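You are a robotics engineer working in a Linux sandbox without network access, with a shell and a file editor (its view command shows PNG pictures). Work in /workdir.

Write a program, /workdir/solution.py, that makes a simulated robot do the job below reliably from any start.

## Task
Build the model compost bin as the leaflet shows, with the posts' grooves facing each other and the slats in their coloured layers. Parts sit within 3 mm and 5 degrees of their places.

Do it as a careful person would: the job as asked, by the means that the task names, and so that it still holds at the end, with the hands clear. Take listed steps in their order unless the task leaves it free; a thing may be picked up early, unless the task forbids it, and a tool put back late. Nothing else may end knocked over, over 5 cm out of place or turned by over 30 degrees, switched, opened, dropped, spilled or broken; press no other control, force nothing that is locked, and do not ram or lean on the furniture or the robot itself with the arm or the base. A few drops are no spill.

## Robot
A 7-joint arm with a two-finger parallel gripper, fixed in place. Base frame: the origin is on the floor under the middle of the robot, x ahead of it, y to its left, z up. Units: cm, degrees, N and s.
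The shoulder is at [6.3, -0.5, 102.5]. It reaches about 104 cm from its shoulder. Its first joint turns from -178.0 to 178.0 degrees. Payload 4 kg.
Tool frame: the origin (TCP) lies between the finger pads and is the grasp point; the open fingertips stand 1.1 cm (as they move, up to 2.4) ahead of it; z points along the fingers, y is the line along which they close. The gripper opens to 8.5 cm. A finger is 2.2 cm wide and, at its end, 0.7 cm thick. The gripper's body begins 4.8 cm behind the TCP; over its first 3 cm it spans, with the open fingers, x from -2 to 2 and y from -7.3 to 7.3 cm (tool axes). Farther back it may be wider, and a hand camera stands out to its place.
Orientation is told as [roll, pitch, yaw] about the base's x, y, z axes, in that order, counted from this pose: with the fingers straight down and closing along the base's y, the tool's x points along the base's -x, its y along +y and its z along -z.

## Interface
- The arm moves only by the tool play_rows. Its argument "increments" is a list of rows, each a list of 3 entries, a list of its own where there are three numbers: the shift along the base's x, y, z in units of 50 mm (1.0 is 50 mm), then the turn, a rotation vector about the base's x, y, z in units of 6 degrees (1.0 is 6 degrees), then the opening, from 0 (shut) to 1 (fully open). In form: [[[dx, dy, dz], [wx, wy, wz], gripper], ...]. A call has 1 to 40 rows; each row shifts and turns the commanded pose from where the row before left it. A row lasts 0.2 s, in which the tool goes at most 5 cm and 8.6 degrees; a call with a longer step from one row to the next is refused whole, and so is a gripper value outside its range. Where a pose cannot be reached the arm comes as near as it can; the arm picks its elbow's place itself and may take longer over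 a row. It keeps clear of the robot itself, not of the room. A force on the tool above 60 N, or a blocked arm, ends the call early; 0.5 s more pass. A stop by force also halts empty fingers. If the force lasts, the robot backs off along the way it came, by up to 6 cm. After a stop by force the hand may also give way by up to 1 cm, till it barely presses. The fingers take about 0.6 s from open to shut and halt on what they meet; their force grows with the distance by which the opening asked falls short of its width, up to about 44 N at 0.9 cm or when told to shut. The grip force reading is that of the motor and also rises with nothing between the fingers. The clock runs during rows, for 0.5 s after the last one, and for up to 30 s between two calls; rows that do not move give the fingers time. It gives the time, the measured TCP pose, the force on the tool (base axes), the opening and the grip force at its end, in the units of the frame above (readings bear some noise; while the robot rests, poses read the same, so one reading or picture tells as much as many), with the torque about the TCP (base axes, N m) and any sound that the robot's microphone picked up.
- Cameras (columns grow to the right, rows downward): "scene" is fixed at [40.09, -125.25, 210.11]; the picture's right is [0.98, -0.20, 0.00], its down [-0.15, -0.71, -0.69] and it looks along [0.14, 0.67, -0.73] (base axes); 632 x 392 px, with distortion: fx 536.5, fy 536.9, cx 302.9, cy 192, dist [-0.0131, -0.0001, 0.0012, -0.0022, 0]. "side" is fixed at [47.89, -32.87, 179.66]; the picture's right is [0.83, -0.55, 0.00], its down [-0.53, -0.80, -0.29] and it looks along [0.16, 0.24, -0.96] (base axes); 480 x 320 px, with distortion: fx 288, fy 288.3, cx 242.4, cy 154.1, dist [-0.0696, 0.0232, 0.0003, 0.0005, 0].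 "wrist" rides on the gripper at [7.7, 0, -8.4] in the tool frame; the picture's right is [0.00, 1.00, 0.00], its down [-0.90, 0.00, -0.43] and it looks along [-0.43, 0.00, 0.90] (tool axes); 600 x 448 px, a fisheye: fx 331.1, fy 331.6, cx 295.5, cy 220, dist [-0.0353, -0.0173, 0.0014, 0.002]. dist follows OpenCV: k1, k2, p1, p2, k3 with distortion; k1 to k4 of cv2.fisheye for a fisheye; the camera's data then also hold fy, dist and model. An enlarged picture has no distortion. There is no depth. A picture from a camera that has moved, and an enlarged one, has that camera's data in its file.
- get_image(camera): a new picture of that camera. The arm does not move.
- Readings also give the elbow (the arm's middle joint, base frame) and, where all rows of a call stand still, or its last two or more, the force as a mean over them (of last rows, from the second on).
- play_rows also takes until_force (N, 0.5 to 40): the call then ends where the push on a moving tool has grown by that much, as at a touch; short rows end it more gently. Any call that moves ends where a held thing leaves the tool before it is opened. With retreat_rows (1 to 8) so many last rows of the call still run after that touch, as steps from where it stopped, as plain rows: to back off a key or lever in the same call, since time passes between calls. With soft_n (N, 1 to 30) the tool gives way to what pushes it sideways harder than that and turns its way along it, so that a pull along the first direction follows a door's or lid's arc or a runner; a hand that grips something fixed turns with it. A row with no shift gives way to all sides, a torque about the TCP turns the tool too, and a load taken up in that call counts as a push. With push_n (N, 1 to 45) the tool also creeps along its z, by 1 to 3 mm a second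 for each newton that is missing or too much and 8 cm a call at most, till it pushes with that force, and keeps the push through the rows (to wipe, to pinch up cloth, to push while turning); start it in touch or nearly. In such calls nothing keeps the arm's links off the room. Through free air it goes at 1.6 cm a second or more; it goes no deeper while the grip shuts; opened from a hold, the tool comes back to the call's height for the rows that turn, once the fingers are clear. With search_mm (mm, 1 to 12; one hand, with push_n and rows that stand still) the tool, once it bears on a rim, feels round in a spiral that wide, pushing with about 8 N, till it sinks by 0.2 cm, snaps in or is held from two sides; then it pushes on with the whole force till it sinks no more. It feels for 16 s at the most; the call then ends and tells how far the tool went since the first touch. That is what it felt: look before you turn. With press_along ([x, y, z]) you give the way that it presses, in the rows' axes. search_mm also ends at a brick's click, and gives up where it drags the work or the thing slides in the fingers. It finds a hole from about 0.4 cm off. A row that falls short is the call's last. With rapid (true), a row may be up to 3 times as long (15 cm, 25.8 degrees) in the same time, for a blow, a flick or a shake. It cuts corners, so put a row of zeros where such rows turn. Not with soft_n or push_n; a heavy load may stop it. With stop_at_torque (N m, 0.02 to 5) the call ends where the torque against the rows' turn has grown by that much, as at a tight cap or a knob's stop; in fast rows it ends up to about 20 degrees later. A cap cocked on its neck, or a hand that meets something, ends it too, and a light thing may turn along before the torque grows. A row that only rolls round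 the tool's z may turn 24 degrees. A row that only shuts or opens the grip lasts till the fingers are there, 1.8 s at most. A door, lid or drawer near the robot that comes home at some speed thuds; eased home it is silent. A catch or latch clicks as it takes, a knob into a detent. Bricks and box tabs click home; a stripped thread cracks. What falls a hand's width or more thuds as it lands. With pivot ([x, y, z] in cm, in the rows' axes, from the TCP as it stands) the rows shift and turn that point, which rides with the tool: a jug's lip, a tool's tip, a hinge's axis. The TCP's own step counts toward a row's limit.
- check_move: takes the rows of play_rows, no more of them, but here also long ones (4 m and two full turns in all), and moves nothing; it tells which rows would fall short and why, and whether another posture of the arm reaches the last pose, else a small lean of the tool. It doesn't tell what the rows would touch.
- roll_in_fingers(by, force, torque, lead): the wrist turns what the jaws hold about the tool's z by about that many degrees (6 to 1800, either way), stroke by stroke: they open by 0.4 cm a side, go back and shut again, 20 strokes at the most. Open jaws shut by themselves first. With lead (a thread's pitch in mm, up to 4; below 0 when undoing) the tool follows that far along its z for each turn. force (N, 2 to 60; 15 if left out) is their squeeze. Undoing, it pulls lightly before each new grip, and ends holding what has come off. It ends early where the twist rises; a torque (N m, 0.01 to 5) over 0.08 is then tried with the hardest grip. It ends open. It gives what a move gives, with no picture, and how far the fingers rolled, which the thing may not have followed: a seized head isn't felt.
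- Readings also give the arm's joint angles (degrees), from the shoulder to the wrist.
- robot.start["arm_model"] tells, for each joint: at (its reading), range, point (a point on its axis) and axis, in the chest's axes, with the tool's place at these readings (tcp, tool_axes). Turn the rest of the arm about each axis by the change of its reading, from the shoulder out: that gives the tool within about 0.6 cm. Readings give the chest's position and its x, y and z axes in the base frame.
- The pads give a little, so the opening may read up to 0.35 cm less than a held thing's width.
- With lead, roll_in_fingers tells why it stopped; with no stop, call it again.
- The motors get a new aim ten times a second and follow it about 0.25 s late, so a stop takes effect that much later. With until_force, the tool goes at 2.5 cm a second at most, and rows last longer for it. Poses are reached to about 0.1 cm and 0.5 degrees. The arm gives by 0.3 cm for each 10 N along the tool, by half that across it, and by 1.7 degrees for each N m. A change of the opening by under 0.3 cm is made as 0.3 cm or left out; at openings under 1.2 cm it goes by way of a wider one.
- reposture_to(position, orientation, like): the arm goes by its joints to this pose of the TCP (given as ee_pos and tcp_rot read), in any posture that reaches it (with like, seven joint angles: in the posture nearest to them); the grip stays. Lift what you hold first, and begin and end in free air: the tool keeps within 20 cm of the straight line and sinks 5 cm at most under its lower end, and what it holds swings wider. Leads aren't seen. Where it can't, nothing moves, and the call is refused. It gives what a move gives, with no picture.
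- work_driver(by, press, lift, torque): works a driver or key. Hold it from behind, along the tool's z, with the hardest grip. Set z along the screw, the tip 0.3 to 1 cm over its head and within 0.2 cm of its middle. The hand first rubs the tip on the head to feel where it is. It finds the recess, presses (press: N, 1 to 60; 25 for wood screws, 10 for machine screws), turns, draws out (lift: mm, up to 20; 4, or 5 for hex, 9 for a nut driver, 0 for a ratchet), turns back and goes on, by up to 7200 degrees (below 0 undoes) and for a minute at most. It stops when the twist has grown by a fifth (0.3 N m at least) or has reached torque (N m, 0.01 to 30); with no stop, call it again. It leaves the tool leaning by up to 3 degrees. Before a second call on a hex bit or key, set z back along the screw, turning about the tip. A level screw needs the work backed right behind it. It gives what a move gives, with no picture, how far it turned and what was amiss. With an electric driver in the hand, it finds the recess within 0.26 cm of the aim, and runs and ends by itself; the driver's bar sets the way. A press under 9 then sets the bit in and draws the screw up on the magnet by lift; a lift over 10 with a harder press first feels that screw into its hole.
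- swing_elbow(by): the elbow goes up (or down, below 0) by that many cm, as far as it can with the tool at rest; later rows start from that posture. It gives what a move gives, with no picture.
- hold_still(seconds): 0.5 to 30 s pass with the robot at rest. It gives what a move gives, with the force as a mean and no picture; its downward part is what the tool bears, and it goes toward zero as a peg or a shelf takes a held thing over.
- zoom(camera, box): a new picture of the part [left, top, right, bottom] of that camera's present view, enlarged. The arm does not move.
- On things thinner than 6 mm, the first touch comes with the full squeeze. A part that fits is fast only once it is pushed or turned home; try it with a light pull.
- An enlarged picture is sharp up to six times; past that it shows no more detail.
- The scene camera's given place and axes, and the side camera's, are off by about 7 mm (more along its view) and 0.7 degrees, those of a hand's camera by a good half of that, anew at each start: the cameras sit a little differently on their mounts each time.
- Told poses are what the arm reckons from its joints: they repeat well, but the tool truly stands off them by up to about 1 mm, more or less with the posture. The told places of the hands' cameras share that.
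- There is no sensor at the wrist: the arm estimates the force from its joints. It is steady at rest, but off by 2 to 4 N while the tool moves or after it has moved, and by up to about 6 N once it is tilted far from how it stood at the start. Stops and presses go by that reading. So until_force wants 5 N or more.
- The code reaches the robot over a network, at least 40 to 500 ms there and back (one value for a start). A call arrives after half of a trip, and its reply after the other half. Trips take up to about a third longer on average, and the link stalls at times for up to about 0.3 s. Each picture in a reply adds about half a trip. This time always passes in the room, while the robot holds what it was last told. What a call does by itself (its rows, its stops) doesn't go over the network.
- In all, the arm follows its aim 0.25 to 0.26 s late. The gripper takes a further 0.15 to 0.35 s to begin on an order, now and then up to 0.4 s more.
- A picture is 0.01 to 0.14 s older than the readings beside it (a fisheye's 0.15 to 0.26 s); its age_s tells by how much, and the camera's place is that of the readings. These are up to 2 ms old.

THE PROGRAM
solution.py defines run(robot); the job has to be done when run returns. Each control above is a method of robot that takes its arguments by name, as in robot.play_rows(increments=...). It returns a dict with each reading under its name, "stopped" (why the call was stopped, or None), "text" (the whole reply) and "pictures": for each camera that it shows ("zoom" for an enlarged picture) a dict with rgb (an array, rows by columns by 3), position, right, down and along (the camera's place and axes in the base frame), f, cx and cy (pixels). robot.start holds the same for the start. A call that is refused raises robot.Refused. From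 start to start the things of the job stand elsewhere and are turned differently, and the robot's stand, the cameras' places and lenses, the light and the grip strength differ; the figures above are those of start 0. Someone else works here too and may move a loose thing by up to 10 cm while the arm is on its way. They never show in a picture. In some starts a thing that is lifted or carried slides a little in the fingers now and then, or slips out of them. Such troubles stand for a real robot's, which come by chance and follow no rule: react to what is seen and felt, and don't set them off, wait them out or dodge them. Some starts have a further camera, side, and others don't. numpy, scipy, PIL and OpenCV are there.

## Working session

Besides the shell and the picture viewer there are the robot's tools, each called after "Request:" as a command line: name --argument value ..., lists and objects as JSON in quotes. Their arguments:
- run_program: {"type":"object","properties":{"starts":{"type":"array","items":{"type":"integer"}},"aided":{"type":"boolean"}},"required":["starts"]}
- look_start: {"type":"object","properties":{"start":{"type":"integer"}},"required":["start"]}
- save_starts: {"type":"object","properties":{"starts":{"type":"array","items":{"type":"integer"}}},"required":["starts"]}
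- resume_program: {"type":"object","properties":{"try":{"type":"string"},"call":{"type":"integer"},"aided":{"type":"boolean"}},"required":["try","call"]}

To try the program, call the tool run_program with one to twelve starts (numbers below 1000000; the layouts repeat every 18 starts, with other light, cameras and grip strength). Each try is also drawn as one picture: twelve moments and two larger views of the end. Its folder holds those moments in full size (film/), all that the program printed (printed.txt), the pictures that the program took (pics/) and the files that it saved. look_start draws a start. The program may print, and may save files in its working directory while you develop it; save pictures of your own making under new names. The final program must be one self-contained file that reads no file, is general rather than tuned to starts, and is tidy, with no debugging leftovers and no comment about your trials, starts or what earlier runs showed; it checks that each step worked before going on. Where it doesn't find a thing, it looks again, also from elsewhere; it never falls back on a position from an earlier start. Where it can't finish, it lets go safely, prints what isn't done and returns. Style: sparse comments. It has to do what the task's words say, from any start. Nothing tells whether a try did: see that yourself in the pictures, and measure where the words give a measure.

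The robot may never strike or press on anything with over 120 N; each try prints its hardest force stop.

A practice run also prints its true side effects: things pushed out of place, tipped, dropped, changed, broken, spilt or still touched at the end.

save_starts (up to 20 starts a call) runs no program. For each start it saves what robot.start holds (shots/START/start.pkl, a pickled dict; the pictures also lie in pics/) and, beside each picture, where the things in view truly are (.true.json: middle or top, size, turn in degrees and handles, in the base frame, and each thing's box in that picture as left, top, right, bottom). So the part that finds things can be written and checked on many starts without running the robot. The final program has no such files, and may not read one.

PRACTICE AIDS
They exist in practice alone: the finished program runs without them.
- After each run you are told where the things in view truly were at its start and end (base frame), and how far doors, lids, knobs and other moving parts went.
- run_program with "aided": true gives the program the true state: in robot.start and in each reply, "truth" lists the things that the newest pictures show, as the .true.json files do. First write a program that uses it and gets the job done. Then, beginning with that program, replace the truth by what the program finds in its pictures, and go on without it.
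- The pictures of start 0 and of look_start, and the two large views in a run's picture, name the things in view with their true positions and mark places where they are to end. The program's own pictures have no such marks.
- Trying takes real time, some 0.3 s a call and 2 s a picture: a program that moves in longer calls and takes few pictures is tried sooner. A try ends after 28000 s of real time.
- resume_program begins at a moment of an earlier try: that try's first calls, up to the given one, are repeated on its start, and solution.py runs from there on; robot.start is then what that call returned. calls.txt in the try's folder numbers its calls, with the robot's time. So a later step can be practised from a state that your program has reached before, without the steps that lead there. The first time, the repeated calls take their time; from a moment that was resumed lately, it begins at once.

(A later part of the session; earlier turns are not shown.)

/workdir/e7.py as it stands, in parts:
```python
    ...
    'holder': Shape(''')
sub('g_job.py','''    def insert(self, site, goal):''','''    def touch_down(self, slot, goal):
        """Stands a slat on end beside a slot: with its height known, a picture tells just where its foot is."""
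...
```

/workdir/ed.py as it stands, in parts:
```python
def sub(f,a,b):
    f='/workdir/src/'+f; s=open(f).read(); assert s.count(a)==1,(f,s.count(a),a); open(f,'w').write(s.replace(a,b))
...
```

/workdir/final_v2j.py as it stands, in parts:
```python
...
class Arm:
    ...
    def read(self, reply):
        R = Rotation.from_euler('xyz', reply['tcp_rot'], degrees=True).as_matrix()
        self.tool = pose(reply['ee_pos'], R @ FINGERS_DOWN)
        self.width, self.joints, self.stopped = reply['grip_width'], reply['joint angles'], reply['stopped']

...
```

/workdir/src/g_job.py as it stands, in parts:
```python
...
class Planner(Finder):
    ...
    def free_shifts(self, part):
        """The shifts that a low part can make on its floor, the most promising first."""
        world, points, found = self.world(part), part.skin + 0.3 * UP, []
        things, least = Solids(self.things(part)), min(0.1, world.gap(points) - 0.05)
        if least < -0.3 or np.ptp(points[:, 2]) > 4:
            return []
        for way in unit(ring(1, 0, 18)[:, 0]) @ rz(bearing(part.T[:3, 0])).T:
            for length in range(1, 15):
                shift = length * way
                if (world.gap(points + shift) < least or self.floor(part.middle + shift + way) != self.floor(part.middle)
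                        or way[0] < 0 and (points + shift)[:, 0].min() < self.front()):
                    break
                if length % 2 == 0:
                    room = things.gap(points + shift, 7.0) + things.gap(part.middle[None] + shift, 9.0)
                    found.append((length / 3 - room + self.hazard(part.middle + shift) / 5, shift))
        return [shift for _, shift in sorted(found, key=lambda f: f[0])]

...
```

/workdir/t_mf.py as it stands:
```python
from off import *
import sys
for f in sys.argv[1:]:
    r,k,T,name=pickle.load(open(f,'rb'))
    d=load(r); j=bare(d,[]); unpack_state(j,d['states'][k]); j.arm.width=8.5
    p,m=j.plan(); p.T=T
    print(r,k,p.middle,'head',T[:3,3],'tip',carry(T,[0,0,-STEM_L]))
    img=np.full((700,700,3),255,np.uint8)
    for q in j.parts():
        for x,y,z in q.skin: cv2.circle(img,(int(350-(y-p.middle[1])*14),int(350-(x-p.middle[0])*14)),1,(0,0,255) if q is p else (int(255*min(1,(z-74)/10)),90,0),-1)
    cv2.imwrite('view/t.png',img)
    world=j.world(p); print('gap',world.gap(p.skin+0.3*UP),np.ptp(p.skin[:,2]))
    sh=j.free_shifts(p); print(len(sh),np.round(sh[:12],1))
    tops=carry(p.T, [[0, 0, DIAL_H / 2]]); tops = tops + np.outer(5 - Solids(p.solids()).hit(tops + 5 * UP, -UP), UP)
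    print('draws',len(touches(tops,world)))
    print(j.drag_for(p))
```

```bash
cd /workdir && python - <<'E'
from ed import *
sub('src/g_job.py' if False else 'g_job.py', "np.ptp(points[:, 2]) > 4:", "np.ptp(points[:, 2]) > 4.8:")
E
grep -n "ptp(points" -r src; python build.py --lib; timeout 200 python t_mf.py mc/c6_1798257464.pkl 2>&1 | tail -15; cat ed.py
```

```text
src/g_job.py:196:        if least < -0.3 or np.ptp(points[:, 2]) > 4.8:
2450 lines
 [ 8.5  5.3  0. ]
 [ 5.9  1.2  0. ]
 [ 6.8  4.2  0. ]
 [ 3.9  0.8  0. ]
 [ 5.1  3.2  0. ]
 [ 2.   0.4  0. ]
 [ 2.  -0.3  0. ]
 [ 1.7  1.1  0. ]
 [ 3.4  2.1  0. ]
 [ 1.2  1.6  0. ]]
draws 30
Drag(at=array([[  0.26,   0.97,   0.  ,  65.71],
       [  0.97,  -0.26,   0.  , -18.11],
       [  0.  ,   0.  ,  -1.  ,  80.77],
       [  0.  ,   0.  ,   0.  ,   1.  ]]), shift=array([7.83, 1.65, 0.  ]), on_top=True)
def sub(f,a,b):
    f='/workdir/src/'+f; s=open(f).read(); assert s.count(a)==1,(f,s.count(a),a); open(f,'w').write(s.replace(a,b))
def cut(f,a,b,new):
    """replace from the start of a up to (not including) b"""
    f='/workdir/src/'+f; s=open(f).read(); assert s.count(a)==1,(f,s.count(a),a); i=s.index(a); k=s.index(b,i+1) if b else len(s); open(f,'w').write(s[:i]+new+s[k:])
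```

```bash
cd /workdir && python build.py --lib && python build.py --final && python lint.py; grep -c DBG solution.py; rm -rf src_v2k; cp -r src src_v2k; cp solution.py final_v2k.py; diff final_v2j.py final_v2k.py; python -c "import ast;ast.parse(open('solution.py').read())"; wc -l solution.py
```

```text
2450 lines
2187 lines
once: ['run']
undefined: set()
attrs never read set()
0
919c919,920
<             grasps += family(width, headings, range(-70, 71, 5), [([0, 0, length - 1.5], 1.0, 6.0)], [FLIP[kind]])
---
>             grasps += family(width, headings, range(-70, 71, 5), [
>                 ([0, 0, length - 1.5], depth, 6.4 - 0.4 * depth) for depth in (1.0, 0.3, -0.3)], [FLIP[kind]])
1656c1657
<         return self.goal() @ (yaws(4) if kind == 'post' and not self.key else TWINS[kind])
---
>         return self.goal() @ TWINS[kind]
1751a1753
>         turns = yaws(4 if part.kind == 'post' else 1)
1754c1756
<             yield [recess(r.kind, r.T, SLOT_DEPTH) for r in empty[:4]]
---
>             yield [recess(r.kind, r.T, SLOT_DEPTH, None, S) for r in empty[:4] for S in turns]
1758c1760
<                 yield [recess(r.kind, r.T, SLOT_DEPTH, None, on_end, HARD * again) for r in empty]
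---
>                 yield [recess(r.kind, r.T, SLOT_DEPTH, None, on_end @ S, HARD * again) for r in empty for S in turns]
1763c1765
<                 sites.append(Site(lambda T=T: T))
---
>                 sites += [Site(lambda T=T @ S: T) for S in turns]
1829c1831
<         if least < -0.3 or np.ptp(points[:, 2]) > 4:
---
>         if least < -0.3 or np.ptp(points[:, 2]) > 4.8:
2187 solution.py
```

Request:
run_program --starts '[143,144,145,146,147,148,149,150,151,152,153,154]' --aided false

```text
start 143: the program ran to its end; ended at 1146 s after 564 calls; force stops 0; side effects: none; picture: runs/045_start143/film.png
truly, at the start (base frame, cm): compost bin base middle [64.0, -4.0, 75.1], turned -94.0 degrees; brown slat middle [73.5, 15.9, 76.0], turned -90.0 degrees; brown slat middle [78.5, 15.9, 76.0], turned -90.0 degrees; brown slat middle [53.5, 15.9, 76.0], turned -90.0 degrees; brown slat middle [58.5, 15.9, 76.0], turned -90.0 degrees; green slat middle [58.5, 31.6, 76.0], turned -90.0 degrees; green slat middle [63.5, 31.6, 76.0], turned -90.0 degrees; green slat middle [68.5, 31.6, 76.0], turned -90.0 degrees; green slat middle [68.5, 15.9, 76.0], turned -90.0 degrees; yellow slat middle [53.5, 31.6, 76.0], turned -90.0 degrees; yellow slat middle [78.5, 31.6, 76.0], turned -90.0 degrees; yellow slat middle [63.5, 15.9, 76.0], turned -90.0 degrees; yellow slat middle [73.5, 31.6, 76.0], turned -90.0 degrees; grooved post middle [54.5, -22.3, 79.9], turned -2.0 degrees; grooved post middle [54.2, -29.1, 79.9], turned -92.0 degrees; grooved post middle [53.9, -35.9, 79.9], turned 178.0 degrees
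truly, at the end (base frame, cm): compost bin base middle [64.0, -4.0, 75.1], turned -94.0 degrees; brown slat middle [71.0, -4.5, 77.8], turned 86.0 degrees; brown slat middle [57.1, -3.5, 77.8], turned -94.0 degrees; brown slat middle [64.5, 2.9, 77.8], turned 176.0 degrees; brown slat middle [63.6, -10.9, 77.8], turned -4.0 degrees; green slat middle [63.6, -11.0, 81.0], turned -4.0 degrees; green slat middle [71.1, -4.5, 81.0], turned 86.0 degrees; green slat middle [57.1, -3.5, 81.0], turned -94.0 degrees; green slat middle [64.5, 2.9, 81.0], turned -4.0 degrees; yellow slat middle [64.5, 2.9, 84.2], turned -4.0 degrees; yellow slat middle [71.1, -4.5, 84.2], turned 86.0 degrees; yellow slat middle [63.6, -10.9, 84.2], turned 176.0 degrees; yellow slat middle [57.1, -3.6, 84.2], turned -94.0 degrees; grooved post middle [70.6, -11.5, 80.3], turned 86.0 degrees; grooved post middle [57.5, 3.4, 80.3], turned -94.0 degrees; grooved post middle [71.5, 2.5, 80.3], turned 176.0 degrees

start 144: the program ran to its end; ended at 1224 s after 595 calls; force stops 0; side effects: none; picture: runs/045_start144/film.png
truly, at the start (base frame, cm): compost bin base middle [64.1, -9.5, 75.1], turned -94.0 degrees; brown slat middle [73.5, 11.0, 76.0], turned -90.0 degrees; brown slat middle [78.5, 11.0, 76.0], turned -90.0 degrees; brown slat middle [53.5, 11.0, 76.0], turned -90.0 degrees; brown slat middle [58.5, 11.0, 76.0], turned -90.0 degrees; green slat middle [58.5, 26.7, 76.0], turned -90.0 degrees; green slat middle [63.5, 26.7, 76.0], turned -90.0 degrees; green slat middle [68.5, 26.7, 76.0], turned -90.0 degrees; green slat middle [68.5, 11.0, 76.0], turned -90.0 degrees; yellow slat middle [53.5, 26.7, 76.0], turned -90.0 degrees; yellow slat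 middle [78.5, 26.7, 76.0], turned -90.0 degrees; yellow slat middle [63.5, 11.0, 76.0], turned -90.0 degrees; yellow slat middle [73.5, 26.7, 76.0], turned -90.0 degrees; grooved post middle [53.0, -26.0, 79.9], turned -3.0 degrees; grooved post middle [52.7, -32.8, 79.9], turned -93.0 degrees; grooved post middle [52.3, -39.6, 79.9], turned 177.0 degrees
truly, at the end (base frame, cm): compost bin base middle [64.1, -9.5, 75.1], turned -94.0 degrees; brown slat middle [71.1, -9.9, 77.8], turned -94.0 degrees; brown slat middle [57.1, -9.1, 77.8], turned -94.0 degrees; brown slat middle [64.5, -2.5, 77.8], turned 177.0 degrees; brown slat middle [63.7, -16.4, 77.8], turned 177.0 degrees; green slat middle [64.5, -2.5, 81.0], turned 177.0 degrees; green slat middle [71.1, -9.9, 81.0], turned -94.0 degrees; green slat middle [57.1, -9.1, 81.0], turned -94.0 degrees; green slat middle [63.7, -16.4, 81.0], turned -3.0 degrees; yellow slat middle [63.6, -16.5, 84.2], turned 177.0 degrees; yellow slat middle [57.1, -9.1, 84.2], turned -93.0 degrees; yellow slat middle [71.1, -9.8, 84.2], turned -94.0 degrees; yellow slat middle [64.6, -2.5, 84.2], turned 177.0 degrees; grooved post middle [71.5, -2.9, 80.3], turned 176.0 degrees; grooved post middle [57.5, -2.1, 80.3], turned -94.0 degrees; grooved post middle [70.7, -16.9, 80.3], turned 86.0 degrees

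start 145: the program ran to its end; ended at 1370 s after 602 calls; force stops 0; side effects: none; picture: runs/045_start145/film.png
truly, at the start (base frame, cm): compost bin base middle [63.2, -10.7, 75.1], turned -90.0 degrees; brown slat middle [68.5, 11.0, 76.0], turned -90.0 degrees; brown slat middle [73.5, 11.0, 76.0], turned -90.0 degrees; brown slat middle [48.5, 11.0, 76.0], turned -90.0 degrees; brown slat middle [53.5, 11.0, 76.0], turned -90.0 degrees; green slat middle [53.5, 26.7, 76.0], turned -90.0 degrees; green slat middle [58.5, 26.7, 76.0], turned -90.0 degrees; green slat middle [63.5, 26.7, 76.0], turned -90.0 degrees; green slat middle [63.5, 11.0, 76.0], turned -90.0 degrees; yellow slat middle [48.5, 26.7, 76.0], turned -90.0 degrees; yellow slat middle [73.5, 26.7, 76.0], turned -90.0 degrees; yellow slat middle [58.5, 11.0, 76.0], turned -90.0 degrees; yellow slat middle [68.5, 26.7, 76.0], turned -90.0 degrees; grooved post middle [48.8, -26.4, 79.9], turned -6.0 degrees; grooved post middle [48.1, -33.2, 79.9], turned -96.0 degrees; grooved post middle [47.3, -39.9, 79.9], turned 174.0 degrees
truly, at the end (base frame, cm): compost bin base middle [63.2, -10.7, 75.1], turned -90.0 degrees; brown slat middle [70.3, -10.7, 77.8], turned 91.0 degrees; brown slat middle [56.3, -10.8, 77.8], turned -89.0 degrees; brown slat middle [63.3, -17.7, 77.8], turned 1.0 degrees; brown slat middle [63.2, -3.8, 77.8], turned 0.0 degrees; green slat middle [63.3, -17.7, 81.0], turned 0.0 degrees; green slat middle [70.3, -10.7, 81.0], turned 90.0 degrees; green slat middle [56.3, -10.8, 81.0], turned -90.0 degrees; green slat middle [63.2, -3.8, 81.0], turned -180.0 degrees; yellow slat middle [63.3, -17.8, 84.2], turned -179.0 degrees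; yellow slat middle [56.3, -10.8, 84.2], turned -90.0 degrees; yellow slat middle [63.2, -3.8, 84.2], turned -179.0 degrees; yellow slat middle [70.3, -10.7, 84.2], turned 91.0 degrees; grooved post middle [56.2, -3.8, 80.3], turned -90.0 degrees; grooved post middle [70.2, -3.7, 80.3], turned -179.0 degrees; grooved post middle [56.3, -17.8, 80.3], turned 0.0 degrees

start 146: the program ran to its end; ended at 2189 s after 940 calls; force stops 0; side effects: none; picture: runs/045_start146/film.png
truly, at the start (base frame, cm): compost bin base middle [58.7, -4.3, 75.1], turned -89.0 degrees; brown slat middle [68.5, 16.0, 76.0], turned -90.0 degrees; brown slat middle [73.5, 16.0, 76.0], turned -90.0 degrees; brown slat middle [48.5, 16.0, 76.0], turned -90.0 degrees; brown slat middle [53.5, 16.0, 76.0], turned -90.0 degrees; green slat middle [53.5, 31.7, 76.0], turned -90.0 degrees; green slat middle [58.5, 31.7, 76.0], turned -90.0 degrees; green slat middle [63.5, 31.7, 76.0], turned -90.0 degrees; green slat middle [63.5, 16.0, 76.0], turned -90.0 degrees; yellow slat middle [48.5, 31.7, 76.0], turned -90.0 degrees; yellow slat middle [73.5, 31.7, 76.0], turned -90.0 degrees; yellow slat middle [58.5, 16.0, 76.0], turned -90.0 degrees; yellow slat middle [68.5, 31.7, 76.0], turned -90.0 degrees; grooved post middle [45.7, -22.7, 79.9], turned 0.0 degrees; grooved post middle [45.7, -29.5, 79.9], turned -90.0 degrees; grooved post middle [45.7, -36.3, 79.9], turned 180.0 degrees
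truly, at the end (base frame, cm): compost bin base middle [58.7, -4.3, 75.1], turned -89.0 degrees; brown slat middle [51.7, -4.4, 77.8], turned -89.0 degrees; brown slat middle [65.8, -4.3, 77.8], turned -89.0 degrees; brown slat middle [58.8, -11.3, 77.8], turned 1.0 degrees; brown slat middle [58.7, 2.6, 77.8], turned 1.0 degrees; green slat middle [58.7, 2.6, 81.0], turned 1.0 degrees; green slat middle [65.7, -4.3, 81.0], turned 91.0 degrees; green slat middle [51.7, -4.4, 81.0], turned -89.0 degrees; green slat middle [58.8, -11.3, 81.0], turned 1.0 degrees; yellow slat middle [58.8, -11.3, 84.2], turned 1.0 degrees; yellow slat middle [65.7, -4.3, 84.2], turned 90.0 degrees; yellow slat middle [58.6, 2.6, 84.2], turned 0.0 degrees; yellow slat middle [51.7, -4.4, 84.2], turned -89.0 degrees; grooved post middle [51.7, 2.5, 80.3], turned -90.0 degrees; grooved post middle [65.8, -11.3, 80.3], turned 91.0 degrees; grooved post middle [65.7, 2.7, 80.3], turned -179.0 degrees

start 147: the program ran to its end; ended at 1409 s after 634 calls; force stops 0; side effects: none; picture: runs/045_start147/film.png
truly, at the start (base frame, cm): compost bin base middle [56.6, -9.6, 75.1], turned 90.0 degrees; brown slat middle [68.5, 11.0, 76.0], turned -90.0 degrees; brown slat middle [73.5, 11.0, 76.0], turned -90.0 degrees; brown slat middle [48.5, 11.0, 76.0], turned -90.0 degrees; brown slat middle [53.5, 11.0, 76.0], turned -90.0 degrees; green slat middle [53.5, 26.7, 76.0], turned -90.0 degrees; green slat middle [58.5, 26.7, 76.0], turned -90.0 degrees; green slat middle [63.5, 26.7, 76.0], turned -90.0 degrees; green slat middle [63.5, 11.0, 76.0], turned -90.0 degrees; yellow slat middle [48.5, 26.7, 76.0], turned -90.0 degrees; yellow slat middle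 [73.5, 26.7, 76.0], turned -90.0 degrees; yellow slat middle [58.5, 11.0, 76.0], turned -90.0 degrees; yellow slat middle [68.5, 26.7, 76.0], turned -90.0 degrees; grooved post middle [48.4, -27.2, 79.9], turned -4.0 degrees; grooved post middle [48.0, -34.0, 79.9], turned -94.0 degrees; grooved post middle [47.5, -40.8, 79.9], turned 176.0 degrees
truly, at the end (base frame, cm): compost bin base middle [56.6, -9.6, 75.1], turned 90.0 degrees; brown slat middle [49.6, -9.6, 77.8], turned 90.0 degrees; brown slat middle [63.6, -9.5, 77.8], turned -89.0 degrees; brown slat middle [56.5, -2.6, 77.8], turned -179.0 degrees; brown slat middle [56.7, -16.6, 77.8], turned -179.0 degrees; green slat middle [56.7, -16.6, 81.0], turned 1.0 degrees; green slat middle [56.5, -2.6, 81.0], turned 1.0 degrees; green slat middle [49.5, -9.7, 81.0], turned 91.0 degrees; green slat middle [63.6, -9.5, 81.0], turned -89.0 degrees; yellow slat middle [56.6, -16.6, 84.2], turned 0.0 degrees; yellow slat middle [56.5, -2.6, 84.2], turned -179.0 degrees; yellow slat middle [49.5, -9.6, 84.2], turned 90.0 degrees; yellow slat middle [63.6, -9.5, 84.2], turned 91.0 degrees; grooved post middle [49.5, -2.7, 80.3], turned -90.0 degrees; grooved post middle [63.7, -16.5, 80.3], turned 91.0 degrees; grooved post middle [63.5, -2.5, 80.3], turned -180.0 degrees

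start 148: the program ran to its end; ended at 1464 s after 723 calls; force stops 0; side effects: none; picture: runs/045_start148/film.png
truly, at the start (base frame, cm): compost bin base middle [53.7, -14.7, 75.1], turned -93.0 degrees; brown slat middle [63.5, 6.0, 76.0], turned -90.0 degrees; brown slat middle [68.5, 6.0, 76.0], turned -90.0 degrees; brown slat middle [43.5, 6.0, 76.0], turned -90.0 degrees; brown slat middle [48.5, 6.0, 76.0], turned -90.0 degrees; green slat middle [48.5, 21.7, 76.0], turned -90.0 degrees; green slat middle [53.5, 21.7, 76.0], turned -90.0 degrees; green slat middle [58.5, 21.7, 76.0], turned -90.0 degrees; green slat middle [58.5, 6.0, 76.0], turned -90.0 degrees; yellow slat middle [43.5, 21.7, 76.0], turned -90.0 degrees; yellow slat middle [68.5, 21.7, 76.0], turned -90.0 degrees; yellow slat middle [53.5, 6.0, 76.0], turned -90.0 degrees; yellow slat middle [63.5, 21.7, 76.0], turned -90.0 degrees; grooved post middle [41.9, -31.9, 79.9], turned -2.0 degrees; grooved post middle [41.6, -38.7, 79.9], turned -92.0 degrees; grooved post middle [41.4, -45.5, 79.9], turned 178.0 degrees
truly, at the end (base frame, cm): compost bin base middle [53.7, -14.7, 75.1], turned -93.0 degrees; brown slat middle [46.7, -14.4, 77.8], turned 87.0 degrees; brown slat middle [60.6, -15.1, 77.8], turned -93.0 degrees; brown slat middle [53.3, -21.7, 77.8], turned -3.0 degrees; brown slat middle [54.0, -7.7, 77.8], turned 177.0 degrees; green slat middle [53.2, -21.7, 81.0], turned -3.0 degrees; green slat middle [54.1, -7.8, 81.0], turned 177.0 degrees; green slat middle [46.6, -14.4, 81.0], turned 87.0 degrees; green slat middle [60.7, -15.1, 81.0], turned 87.0 degrees; yellow slat middle [53.3, -21.7, 84.2], turned 177.0 degrees; yellow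 slat middle [54.0, -7.7, 84.2], turned 177.0 degrees; yellow slat middle [46.6, -14.3, 84.2], turned 87.0 degrees; yellow slat middle [60.6, -15.1, 84.2], turned 87.0 degrees; grooved post middle [60.3, -22.1, 80.3], turned 87.0 degrees; grooved post middle [47.1, -7.3, 80.3], turned -94.0 degrees; grooved post middle [61.0, -8.1, 80.3], turned 177.0 degrees

start 149: the program ran to its end; ended at 1483 s after 659 calls; force stops 0; side effects: none; picture: runs/045_start149/film.png
truly, at the start (base frame, cm): compost bin base middle [57.1, 0.0, 75.1], turned -89.0 degrees; brown slat middle [63.5, 21.0, 76.0], turned -90.0 degrees; brown slat middle [68.5, 21.0, 76.0], turned -90.0 degrees; brown slat middle [43.5, 21.0, 76.0], turned -90.0 degrees; brown slat middle [48.5, 21.0, 76.0], turned -90.0 degrees; green slat middle [48.5, 36.7, 76.0], turned -90.0 degrees; green slat middle [53.5, 36.7, 76.0], turned -90.0 degrees; green slat middle [58.5, 36.7, 76.0], turned -90.0 degrees; green slat middle [58.5, 21.0, 76.0], turned -90.0 degrees; yellow slat middle [43.5, 36.7, 76.0], turned -90.0 degrees; yellow slat middle [68.5, 36.7, 76.0], turned -90.0 degrees; yellow slat middle [53.5, 21.0, 76.0], turned -90.0 degrees; yellow slat middle [63.5, 36.7, 76.0], turned -90.0 degrees; grooved post middle [41.9, -16.3, 79.9], turned -3.0 degrees; grooved post middle [41.5, -23.1, 79.9], turned -93.0 degrees; grooved post middle [41.1, -29.9, 79.9], turned 177.0 degrees
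truly, at the end (base frame, cm): compost bin base middle [57.1, 0.0, 75.1], turned -89.0 degrees; brown slat middle [64.1, 0.1, 77.8], turned -89.0 degrees; brown slat middle [50.2, 0.0, 77.8], turned 91.0 degrees; brown slat middle [57.2, -7.0, 77.8], turned -179.0 degrees; brown slat middle [57.1, 7.0, 77.8], turned 1.0 degrees; green slat middle [57.1, 7.0, 81.0], turned -179.0 degrees; green slat middle [64.1, 0.1, 81.0], turned 91.0 degrees; green slat middle [50.1, 0.0, 81.0], turned -89.0 degrees; green slat middle [57.2, -7.0, 81.0], turned 1.0 degrees; yellow slat middle [57.1, 7.0, 84.2], turned -179.0 degrees; yellow slat middle [64.1, 0.1, 84.2], turned 91.0 degrees; yellow slat middle [57.2, -6.9, 84.2], turned 1.0 degrees; yellow slat middle [50.2, 0.0, 84.2], turned -89.0 degrees; grooved post middle [50.1, 6.9, 80.3], turned -89.0 degrees; grooved post middle [64.2, -6.9, 80.3], turned 90.0 degrees; grooved post middle [50.2, -7.0, 80.3], turned 1.0 degrees

start 150: the program ran to its end; ended at 1295 s after 603 calls; force stops 0; side effects: none; picture: runs/045_start150/film.png
truly, at the start (base frame, cm): compost bin base middle [49.1, -5.3, 75.1], turned -175.0 degrees; brown slat middle [63.5, 15.9, 76.0], turned -90.0 degrees; brown slat middle [68.5, 15.9, 76.0], turned -90.0 degrees; brown slat middle [43.5, 15.9, 76.0], turned -90.0 degrees; brown slat middle [48.5, 15.9, 76.0], turned -90.0 degrees; green slat middle [48.5, 31.6, 76.0], turned -90.0 degrees; green slat middle [53.5, 31.6, 76.0], turned -90.0 degrees; green slat middle [58.5, 31.6, 76.0], turned -90.0 degrees; green slat middle [58.5, 15.9, 76.0], turned -90.0 degrees; yellow slat middle [43.5, 31.6, 76.0], turned -90.0 degrees; yellow slat middle [68.5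, 31.6, 76.0], turned -90.0 degrees; yellow slat middle [53.5, 15.9, 76.0], turned -90.0 degrees; yellow slat middle [63.5, 31.6, 76.0], turned -90.0 degrees; grooved post middle [44.2, -22.0, 79.9], turned 1.0 degrees; grooved post middle [44.3, -28.8, 79.9], turned -89.0 degrees; grooved post middle [44.3, -35.6, 79.9], turned -179.0 degrees
truly, at the end (base frame, cm): compost bin base middle [49.1, -5.3, 75.1], turned -175.0 degrees; brown slat middle [42.2, -6.0, 77.8], turned 96.0 degrees; brown slat middle [56.2, -4.7, 77.8], turned 95.0 degrees; brown slat middle [49.8, -12.3, 77.8], turned -175.0 degrees; brown slat middle [48.5, 1.6, 77.8], turned -175.0 degrees; green slat middle [48.5, 1.6, 81.0], turned 5.0 degrees; green slat middle [56.2, -4.7, 81.0], turned -85.0 degrees; green slat middle [42.1, -6.0, 81.0], turned 96.0 degrees; green slat middle [49.8, -12.3, 81.0], turned -175.0 degrees; yellow slat middle [56.1, -4.7, 84.2], turned -85.0 degrees; yellow slat middle [49.8, -12.3, 84.2], turned -175.0 degrees; yellow slat middle [48.4, 1.6, 84.2], turned -174.0 degrees; yellow slat middle [42.2, -6.0, 84.2], turned 96.0 degrees; grooved post middle [41.5, 1.0, 80.3], turned -85.0 degrees; grooved post middle [42.8, -13.0, 80.3], turned 5.0 degrees; grooved post middle [55.5, 2.3, 80.3], turned -175.0 degrees

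start 151: the program ran to its end; ended at 1427 s after 657 calls; force stops 0; side effects: none; picture: runs/045_start151/film.png
truly, at the start (base frame, cm): compost bin base middle [52.3, -9.0, 75.1], turned -175.0 degrees; brown slat middle [58.5, 11.0, 76.0], turned -90.0 degrees; brown slat middle [63.5, 11.0, 76.0], turned -90.0 degrees; brown slat middle [38.5, 11.0, 76.0], turned -90.0 degrees; brown slat middle [43.5, 11.0, 76.0], turned -90.0 degrees; green slat middle [43.5, 26.7, 76.0], turned -90.0 degrees; green slat middle [48.5, 26.7, 76.0], turned -90.0 degrees; green slat middle [53.5, 26.7, 76.0], turned -90.0 degrees; green slat middle [53.5, 11.0, 76.0], turned -90.0 degrees; yellow slat middle [38.5, 26.7, 76.0], turned -90.0 degrees; yellow slat middle [63.5, 26.7, 76.0], turned -90.0 degrees; yellow slat middle [48.5, 11.0, 76.0], turned -90.0 degrees; yellow slat middle [58.5, 26.7, 76.0], turned -90.0 degrees; grooved post middle [38.7, -25.9, 79.9], turned -8.0 degrees; grooved post middle [37.7, -32.6, 79.9], turned -98.0 degrees; grooved post middle [36.8, -39.3, 79.9], turned 172.0 degrees
truly, at the end (base frame, cm): compost bin base middle [52.3, -9.0, 75.1], turned -175.0 degrees; brown slat middle [45.3, -9.7, 77.8], turned 95.0 degrees; brown slat middle [52.9, -16.0, 77.8], turned -175.0 degrees; brown slat middle [51.7, -2.1, 77.8], turned -175.0 degrees; green slat middle [51.7, -2.1, 81.0], turned 5.0 degrees; green slat middle [59.2, -8.5, 81.0], turned 95.0 degrees; green slat middle [45.3, -9.8, 81.0], turned 95.0 degrees; green slat middle [53.0, -16.0, 81.0], turned -175.0 degrees; yellow slat middle [45.4, -9.7, 84.2], turned 95.0 degrees; yellow slat middle [51.6, -2.1, 84.2], turned 5.0 degrees;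 yellow slat middle [59.2, -8.4, 84.2], turned 96.0 degrees; yellow slat middle [52.9, -16.0, 84.2], turned 5.0 degrees; grooved post middle [44.7, -2.7, 80.3], turned -85.0 degrees; grooved post middle [59.9, -15.4, 80.3], turned 95.0 degrees; grooved post middle [46.0, -16.7, 80.3], turned 5.0 degrees; grooved post middle [58.6, -1.5, 80.3], turned -175.0 degrees

start 152: the program ran to its end; ended at 1336 s after 632 calls; force stops 0; side effects: none; picture: runs/045_start152/film.png
truly, at the start (base frame, cm): compost bin base middle [51.7, 0.2, 75.1], turned 9.0 degrees; brown slat middle [62.9, 20.6, 76.0], turned -90.0 degrees; brown slat middle [67.9, 20.6, 76.0], turned -90.0 degrees; brown slat middle [42.9, 20.8, 76.0], turned -90.0 degrees; brown slat middle [47.9, 20.7, 76.0], turned -90.0 degrees; green slat middle [48.0, 36.4, 76.0], turned -90.0 degrees; green slat middle [53.0, 36.4, 76.0], turned -90.0 degrees; green slat middle [58.0, 36.3, 76.0], turned -90.0 degrees; green slat middle [57.9, 20.6, 76.0], turned -90.0 degrees; yellow slat middle [43.0, 36.5, 76.0], turned -90.0 degrees; yellow slat middle [68.0, 36.3, 76.0], turned -90.0 degrees; yellow slat middle [52.9, 20.7, 76.0], turned -90.0 degrees; yellow slat middle [63.0, 36.3, 76.0], turned -90.0 degrees; grooved post middle [42.9, -17.0, 79.9], turned -2.0 degrees; grooved post middle [42.7, -23.8, 79.9], turned -92.0 degrees; grooved post middle [42.4, -30.6, 79.9], turned 178.0 degrees
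truly, at the end (base frame, cm): compost bin base middle [51.7, 0.2, 75.1], turned 9.0 degrees; brown slat middle [44.8, -0.9, 77.8], turned -81.0 degrees; brown slat middle [58.6, 1.3, 77.8], turned 99.0 degrees; brown slat middle [52.9, -6.6, 77.8], turned -171.0 degrees; brown slat middle [50.6, 7.1, 77.8], turned -171.0 degrees; green slat middle [50.6, 7.1, 81.0], turned -171.0 degrees; green slat middle [58.6, 1.3, 81.0], turned 99.0 degrees; green slat middle [44.7, -0.9, 81.0], turned 99.0 degrees; green slat middle [52.9, -6.7, 81.0], turned -171.0 degrees; yellow slat middle [52.8, -6.7, 84.2], turned -171.0 degrees; yellow slat middle [50.5, 7.1, 84.2], turned -171.0 degrees; yellow slat middle [58.6, 1.3, 84.2], turned 99.0 degrees; yellow slat middle [44.8, -0.9, 84.2], turned -81.0 degrees; grooved post middle [57.5, 8.2, 80.3], turned -171.0 degrees; grooved post middle [59.8, -5.6, 80.3], turned 99.0 degrees; grooved post middle [43.7, 6.0, 80.3], turned -81.0 degrees

start 153: the program ran to its end; ended at 1420 s after 657 calls; force stops 0; side effects: none; picture: runs/045_start153/film.png
truly, at the start (base frame, cm): compost bin base middle [55.2, -9.7, 75.1], turned -97.0 degrees; brown slat middle [63.5, 11.0, 76.0], turned -90.0 degrees; brown slat middle [68.5, 11.0, 76.0], turned -90.0 degrees; brown slat middle [43.5, 11.0, 76.0], turned -90.0 degrees; brown slat middle [48.5, 11.0, 76.0], turned -90.0 degrees; green slat middle [48.5, 26.7, 76.0], turned -90.0 degrees; green slat middle [53.5, 26.7, 76.0], turned -90.0 degrees; green slat middle [58.5, 26.7, 76.0], turned -90.0 degrees; green slat middle [58.5, 11.0, 76.0], turned -90.0 degrees; yellow slat middle [43.5, 26.7, 76.0], turned -90.0 degrees; yellow slat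 middle [68.5, 26.7, 76.0], turned -90.0 degrees; yellow slat middle [53.5, 11.0, 76.0], turned -90.0 degrees; yellow slat middle [63.5, 26.7, 76.0], turned -90.0 degrees; grooved post middle [43.0, -26.6, 79.9], turned -2.0 degrees; grooved post middle [42.8, -33.4, 79.9], turned -92.0 degrees; grooved post middle [42.6, -40.2, 79.9], turned 178.0 degrees
truly, at the end (base frame, cm): compost bin base middle [55.2, -9.7, 75.1], turned -97.0 degrees; brown slat middle [48.2, -8.8, 77.8], turned 84.0 degrees; brown slat middle [62.1, -10.4, 77.8], turned 83.0 degrees; brown slat middle [54.3, -16.6, 77.8], turned -7.0 degrees; brown slat middle [56.0, -2.7, 77.8], turned 173.0 degrees; green slat middle [54.4, -16.6, 81.0], turned 173.0 degrees; green slat middle [62.1, -10.4, 81.0], turned -97.0 degrees; green slat middle [48.2, -8.8, 81.0], turned 84.0 degrees; green slat middle [56.0, -2.7, 81.0], turned -7.0 degrees; yellow slat middle [54.4, -16.6, 84.2], turned 173.0 degrees; yellow slat middle [55.9, -2.7, 84.2], turned 173.0 degrees; yellow slat middle [48.2, -8.9, 84.2], turned 84.0 degrees; yellow slat middle [62.1, -10.5, 84.2], turned 84.0 degrees; grooved post middle [61.3, -17.4, 80.3], turned 83.0 degrees; grooved post middle [49.0, -1.9, 80.3], turned -96.0 degrees; grooved post middle [62.9, -3.5, 80.3], turned 173.0 degrees

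start 154: the program ran to its end; ended at 1360 s after 621 calls; force stops 0; side effects: none; picture: runs/045_start154/film.png
truly, at the start (base frame, cm): compost bin base middle [57.2, -15.8, 75.1], turned -92.0 degrees; brown slat middle [62.3, 5.2, 76.0], turned -92.0 degrees; brown slat middle [67.3, 5.0, 76.0], turned -92.0 degrees; brown slat middle [42.3, 5.8, 76.0], turned -92.0 degrees; brown slat middle [47.3, 5.6, 76.0], turned -92.0 degrees; green slat middle [47.7, 21.3, 76.0], turned -92.0 degrees; green slat middle [52.7, 21.2, 76.0], turned -92.0 degrees; green slat middle [57.7, 21.0, 76.0], turned -92.0 degrees; green slat middle [57.3, 5.3, 76.0], turned -92.0 degrees; yellow slat middle [42.7, 21.5, 76.0], turned -92.0 degrees; yellow slat middle [67.7, 20.7, 76.0], turned -92.0 degrees; yellow slat middle [52.3, 5.5, 76.0], turned -92.0 degrees; yellow slat middle [62.7, 20.9, 76.0], turned -92.0 degrees; grooved post middle [44.3, -32.9, 79.9], turned -2.0 degrees; grooved post middle [44.1, -39.7, 79.9], turned -92.0 degrees; grooved post middle [43.9, -46.5, 79.9], turned 178.0 degrees
truly, at the end (base frame, cm): compost bin base middle [57.2, -15.8, 75.1], turned -92.0 degrees; brown slat middle [50.2, -15.6, 77.8], turned -92.0 degrees; brown slat middle [64.2, -16.1, 77.8], turned 88.0 degrees; brown slat middle [57.4, -8.9, 77.8], turned 178.0 degrees; brown slat middle [56.9, -22.9, 77.8], turned -2.0 degrees; green slat middle [57.4, -8.9, 81.0], turned -2.0 degrees; green slat middle [57.0, -22.8, 81.0], turned -2.0 degrees; green slat middle [64.2, -16.1, 81.0], turned -92.0 degrees; green slat middle [50.2, -15.7, 81.0], turned 88.0 degrees; yellow slat middle [57.0, -22.8, 84.2], turned 178.0 degrees; yellow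 slat middle [57.4, -8.9, 84.2], turned -2.0 degrees; yellow slat middle [50.2, -15.6, 84.2], turned -91.0 degrees; yellow slat middle [64.2, -16.1, 84.2], turned -92.0 degrees; grooved post middle [50.4, -8.6, 80.3], turned -92.0 degrees; grooved post middle [50.0, -22.6, 80.3], turned -2.0 degrees; grooved post middle [64.0, -23.1, 80.3], turned 88.0 degrees
```

```bash
cd /workdir; for d in runs/045_*; do echo "$d: printed=$(wc -c < $d/printed.txt)"; cat $d/printed.txt | head -5; done; cat ends.py; python ends.py 045; ls runs/045_start146 runs/045_start146/film
```

```text
runs/045_start143: printed=0
runs/045_start144: printed=0
runs/045_start145: printed=0
runs/045_start146: printed=0
runs/045_start147: printed=0
runs/045_start148: printed=0
runs/045_start149: printed=0
runs/045_start150: printed=0
runs/045_start151: printed=0
runs/045_start152: printed=0
runs/045_start153: printed=0
runs/045_start154: printed=0
import sys,glob,cv2,numpy as np,pickle
from off import *
tiles=[]
for r in sorted(glob.glob('runs/%s_*'%sys.argv[1]),key=lambda s:int(s.split('start')[1])):
    f=sorted(glob.glob(r+'/pics/*.png'),key=lambda f:int(f.split('/')[-1].split('_')[0]))[-1]
    a=cv2.imread(sorted(glob.glob(r+'/film/*.png'))[-1]); b=cv2.resize(cv2.imread(f),(230,230))
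    h,w=a.shape[:2]; a=cv2.resize(a[int(h*.15):int(h*.85),int(w*.2):int(w*.85)],(345,230),interpolation=cv2.INTER_CUBIC)
    t=np.hstack([a,b]); cv2.putText(t,r.split('start')[1],(4,20),0,0.7,(255,0,255),2); tiles.append(t)
tiles+=[tiles[0]*0]*(-len(tiles)%3)
cv2.imwrite('view/ends.png',np.vstack([np.hstack(tiles[k:k+3]) for k in range(0,len(tiles),3)]))
runs/045_start146:
calls.txt
film
film.png
pics
printed.txt
solution.py

runs/045_start146/film:
00_0s.png
01_54s.png
02_108s.png
03_208s.png
04_325s.png
05_499s.png
06_771s.png
07_1013s.png
08_1250s.png
09_1467s.png
10_1810s.png
11_2189s.png
```

View /workdir/view/ends.png

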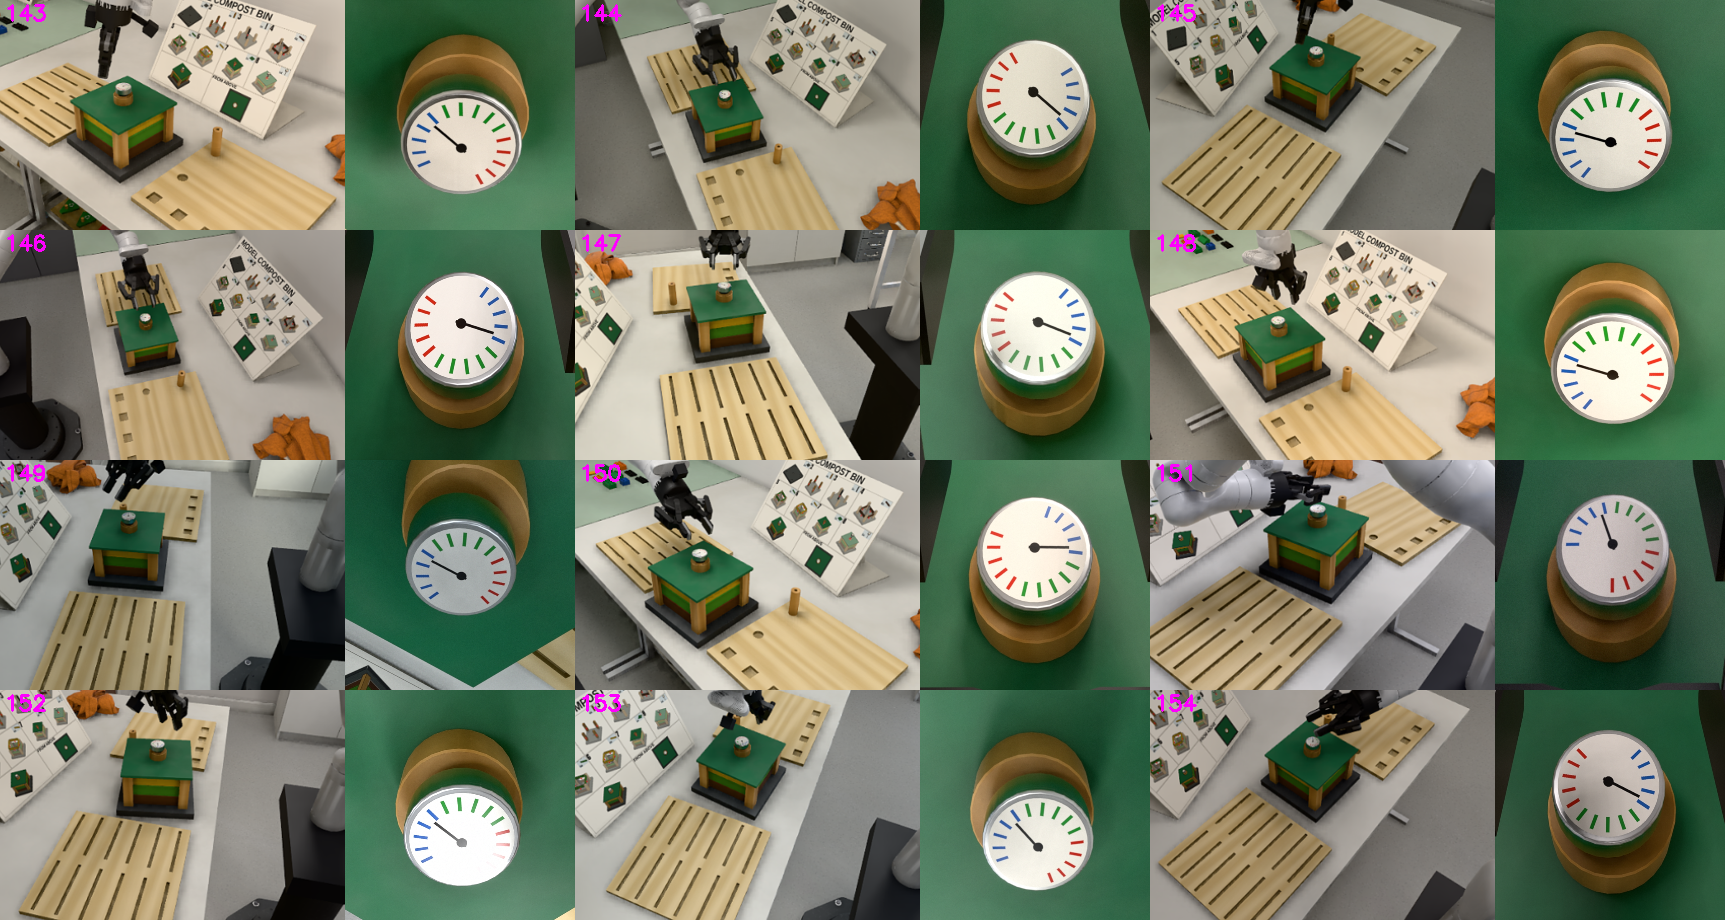

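```bash
cd /workdir && head -30 runs/045_start146/calls.txt | cut -c1-220; for d in runs/045_*; do echo "$d $(grep -ciE 'left|slip|thud|fell|drop' $d/calls.txt) $(ls $d/pics/*.png | wc -l)"; done; cut -d' ' -f2- runs/045_start146/calls.txt | sed -E 's/[-0-9.]+//g' | cut -c1-80 | sort | uniq -c | sort -rn | head -20; cat fm.py
```

```text
1 0.2 s get_image
2 1.9 s play_rows
3 3.3 s play_rows
4 11.9 s reposture_to
5 13.3 s play_rows
6 13.6 s get_image
7 16.9 s play_rows
8 18.3 s play_rows
9 18.6 s get_image
10 22.0 s play_rows
11 23.4 s play_rows
12 23.7 s get_image
13 29.2 s play_rows
14 30.6 s play_rows
15 31.0 s zoom
16 33.8 s play_rows
17 35.1 s play_rows
18 35.5 s zoom
19 41.0 s play_rows
20 42.3 s play_rows
21 42.6 s zoom
22 46.4 s play_rows
23 47.8 s play_rows
24 48.1 s zoom
25 54.2 s play_rows
26 55.6 s play_rows
27 55.9 s zoom
28 61.6 s play_rows
29 63.0 s play_rows
30 63.3 s zoom
runs/045_start143 0 124
runs/045_start144 0 125
runs/045_start145 0 126
runs/045_start146 0 204
runs/045_start147 0 136
runs/045_start148 0 155
runs/045_start149 0 140
runs/045_start150 0 128
runs/045_start151 0 142
runs/045_start152 0 131
runs/045_start153 0 140
runs/045_start154 0 133
    717  s play_rows
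    197  s zoom
     21  s swing_elbow
      4  s get_image
      1  s reposture_to
import sys,glob,cv2,numpy as np
run=sys.argv[1]; lo=int(sys.argv[2]) if len(sys.argv)>2 else 0; hi=int(sys.argv[3]) if len(sys.argv)>3 else 999
ims=[cv2.imread(f) for f in sorted(glob.glob(f'runs/{run}/f[0-9]*.jpg')) if lo<=int(f[-7:-4])<=hi]
ims=[cv2.resize(im[:,:im.shape[0]] if im.shape[1]>1.5*im.shape[0] else im,(320,320),interpolation=cv2.INTER_AREA) for im in ims]
n=5; ims+=[ims[0]*0]*(-len(ims)%n)
cv2.imwrite('view/t.png',np.vstack([np.hstack(ims[k:k+n]) for k in range(0,len(ims),n)]))
```

View /workdir/runs/045_start146/film.png

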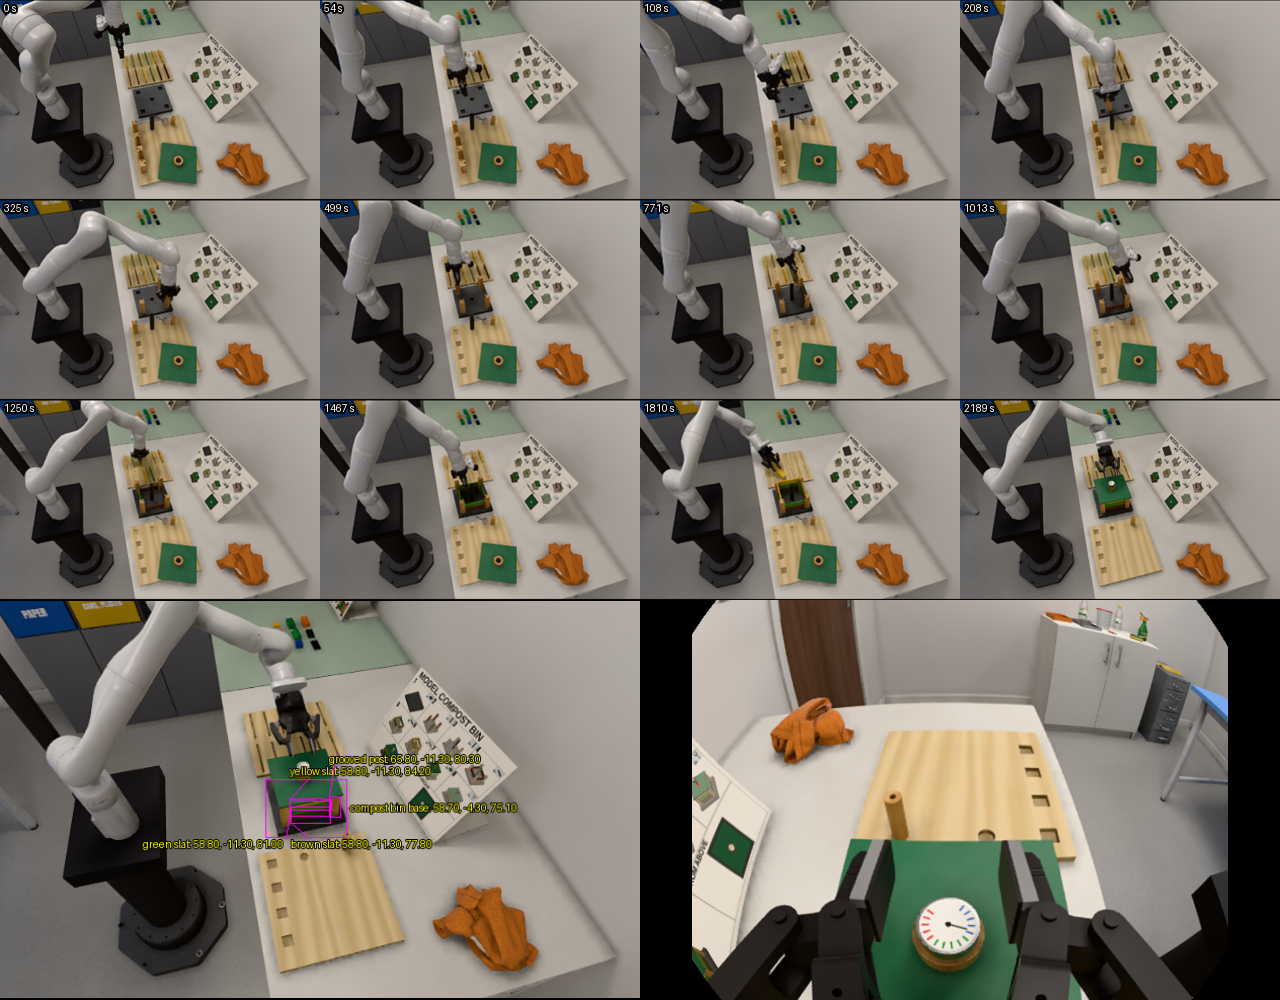

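```bash
cd /workdir && python - <<'E'
import cv2,glob,numpy as np
fs=sorted(glob.glob('runs/045_start146/film/*.png'))
t=[]
for f in fs:
    a=cv2.imread(f); h,w=a.shape[:2]
    a=cv2.resize(a[int(h*.2):int(h*.95),int(w*.33):int(w*.70)],(380,470),interpolation=cv2.INTER_CUBIC)
    cv2.putText(a,f.split('_')[-1][:-4],(4,20),0,0.7,(255,0,255),2); t.append(a)
cv2.imwrite('view/t146.png',np.vstack([np.hstack(t[k:k+4]) for k in range(0,12,4)]))
E
ls runs/045_start146/pics | head -5; cat an.sh | head -30
```

```text
000_scene.json
000_scene.png
000_side.json
000_side.png
000_wrist.json
#!/bin/bash
# short account of the unusual events in runs
for r in "$@"; do echo "-- $r"; grep -n "TROUBLE\|keep\|lowered to [1-9]\|^== rest\|^== drag" runs/$r/log.txt | grep -v "^1[0-9][0-9]:   keep thermometer" | sed -E 's/ real [0-9]+//; s/ +/ /g' | cut -c1-135; done
```

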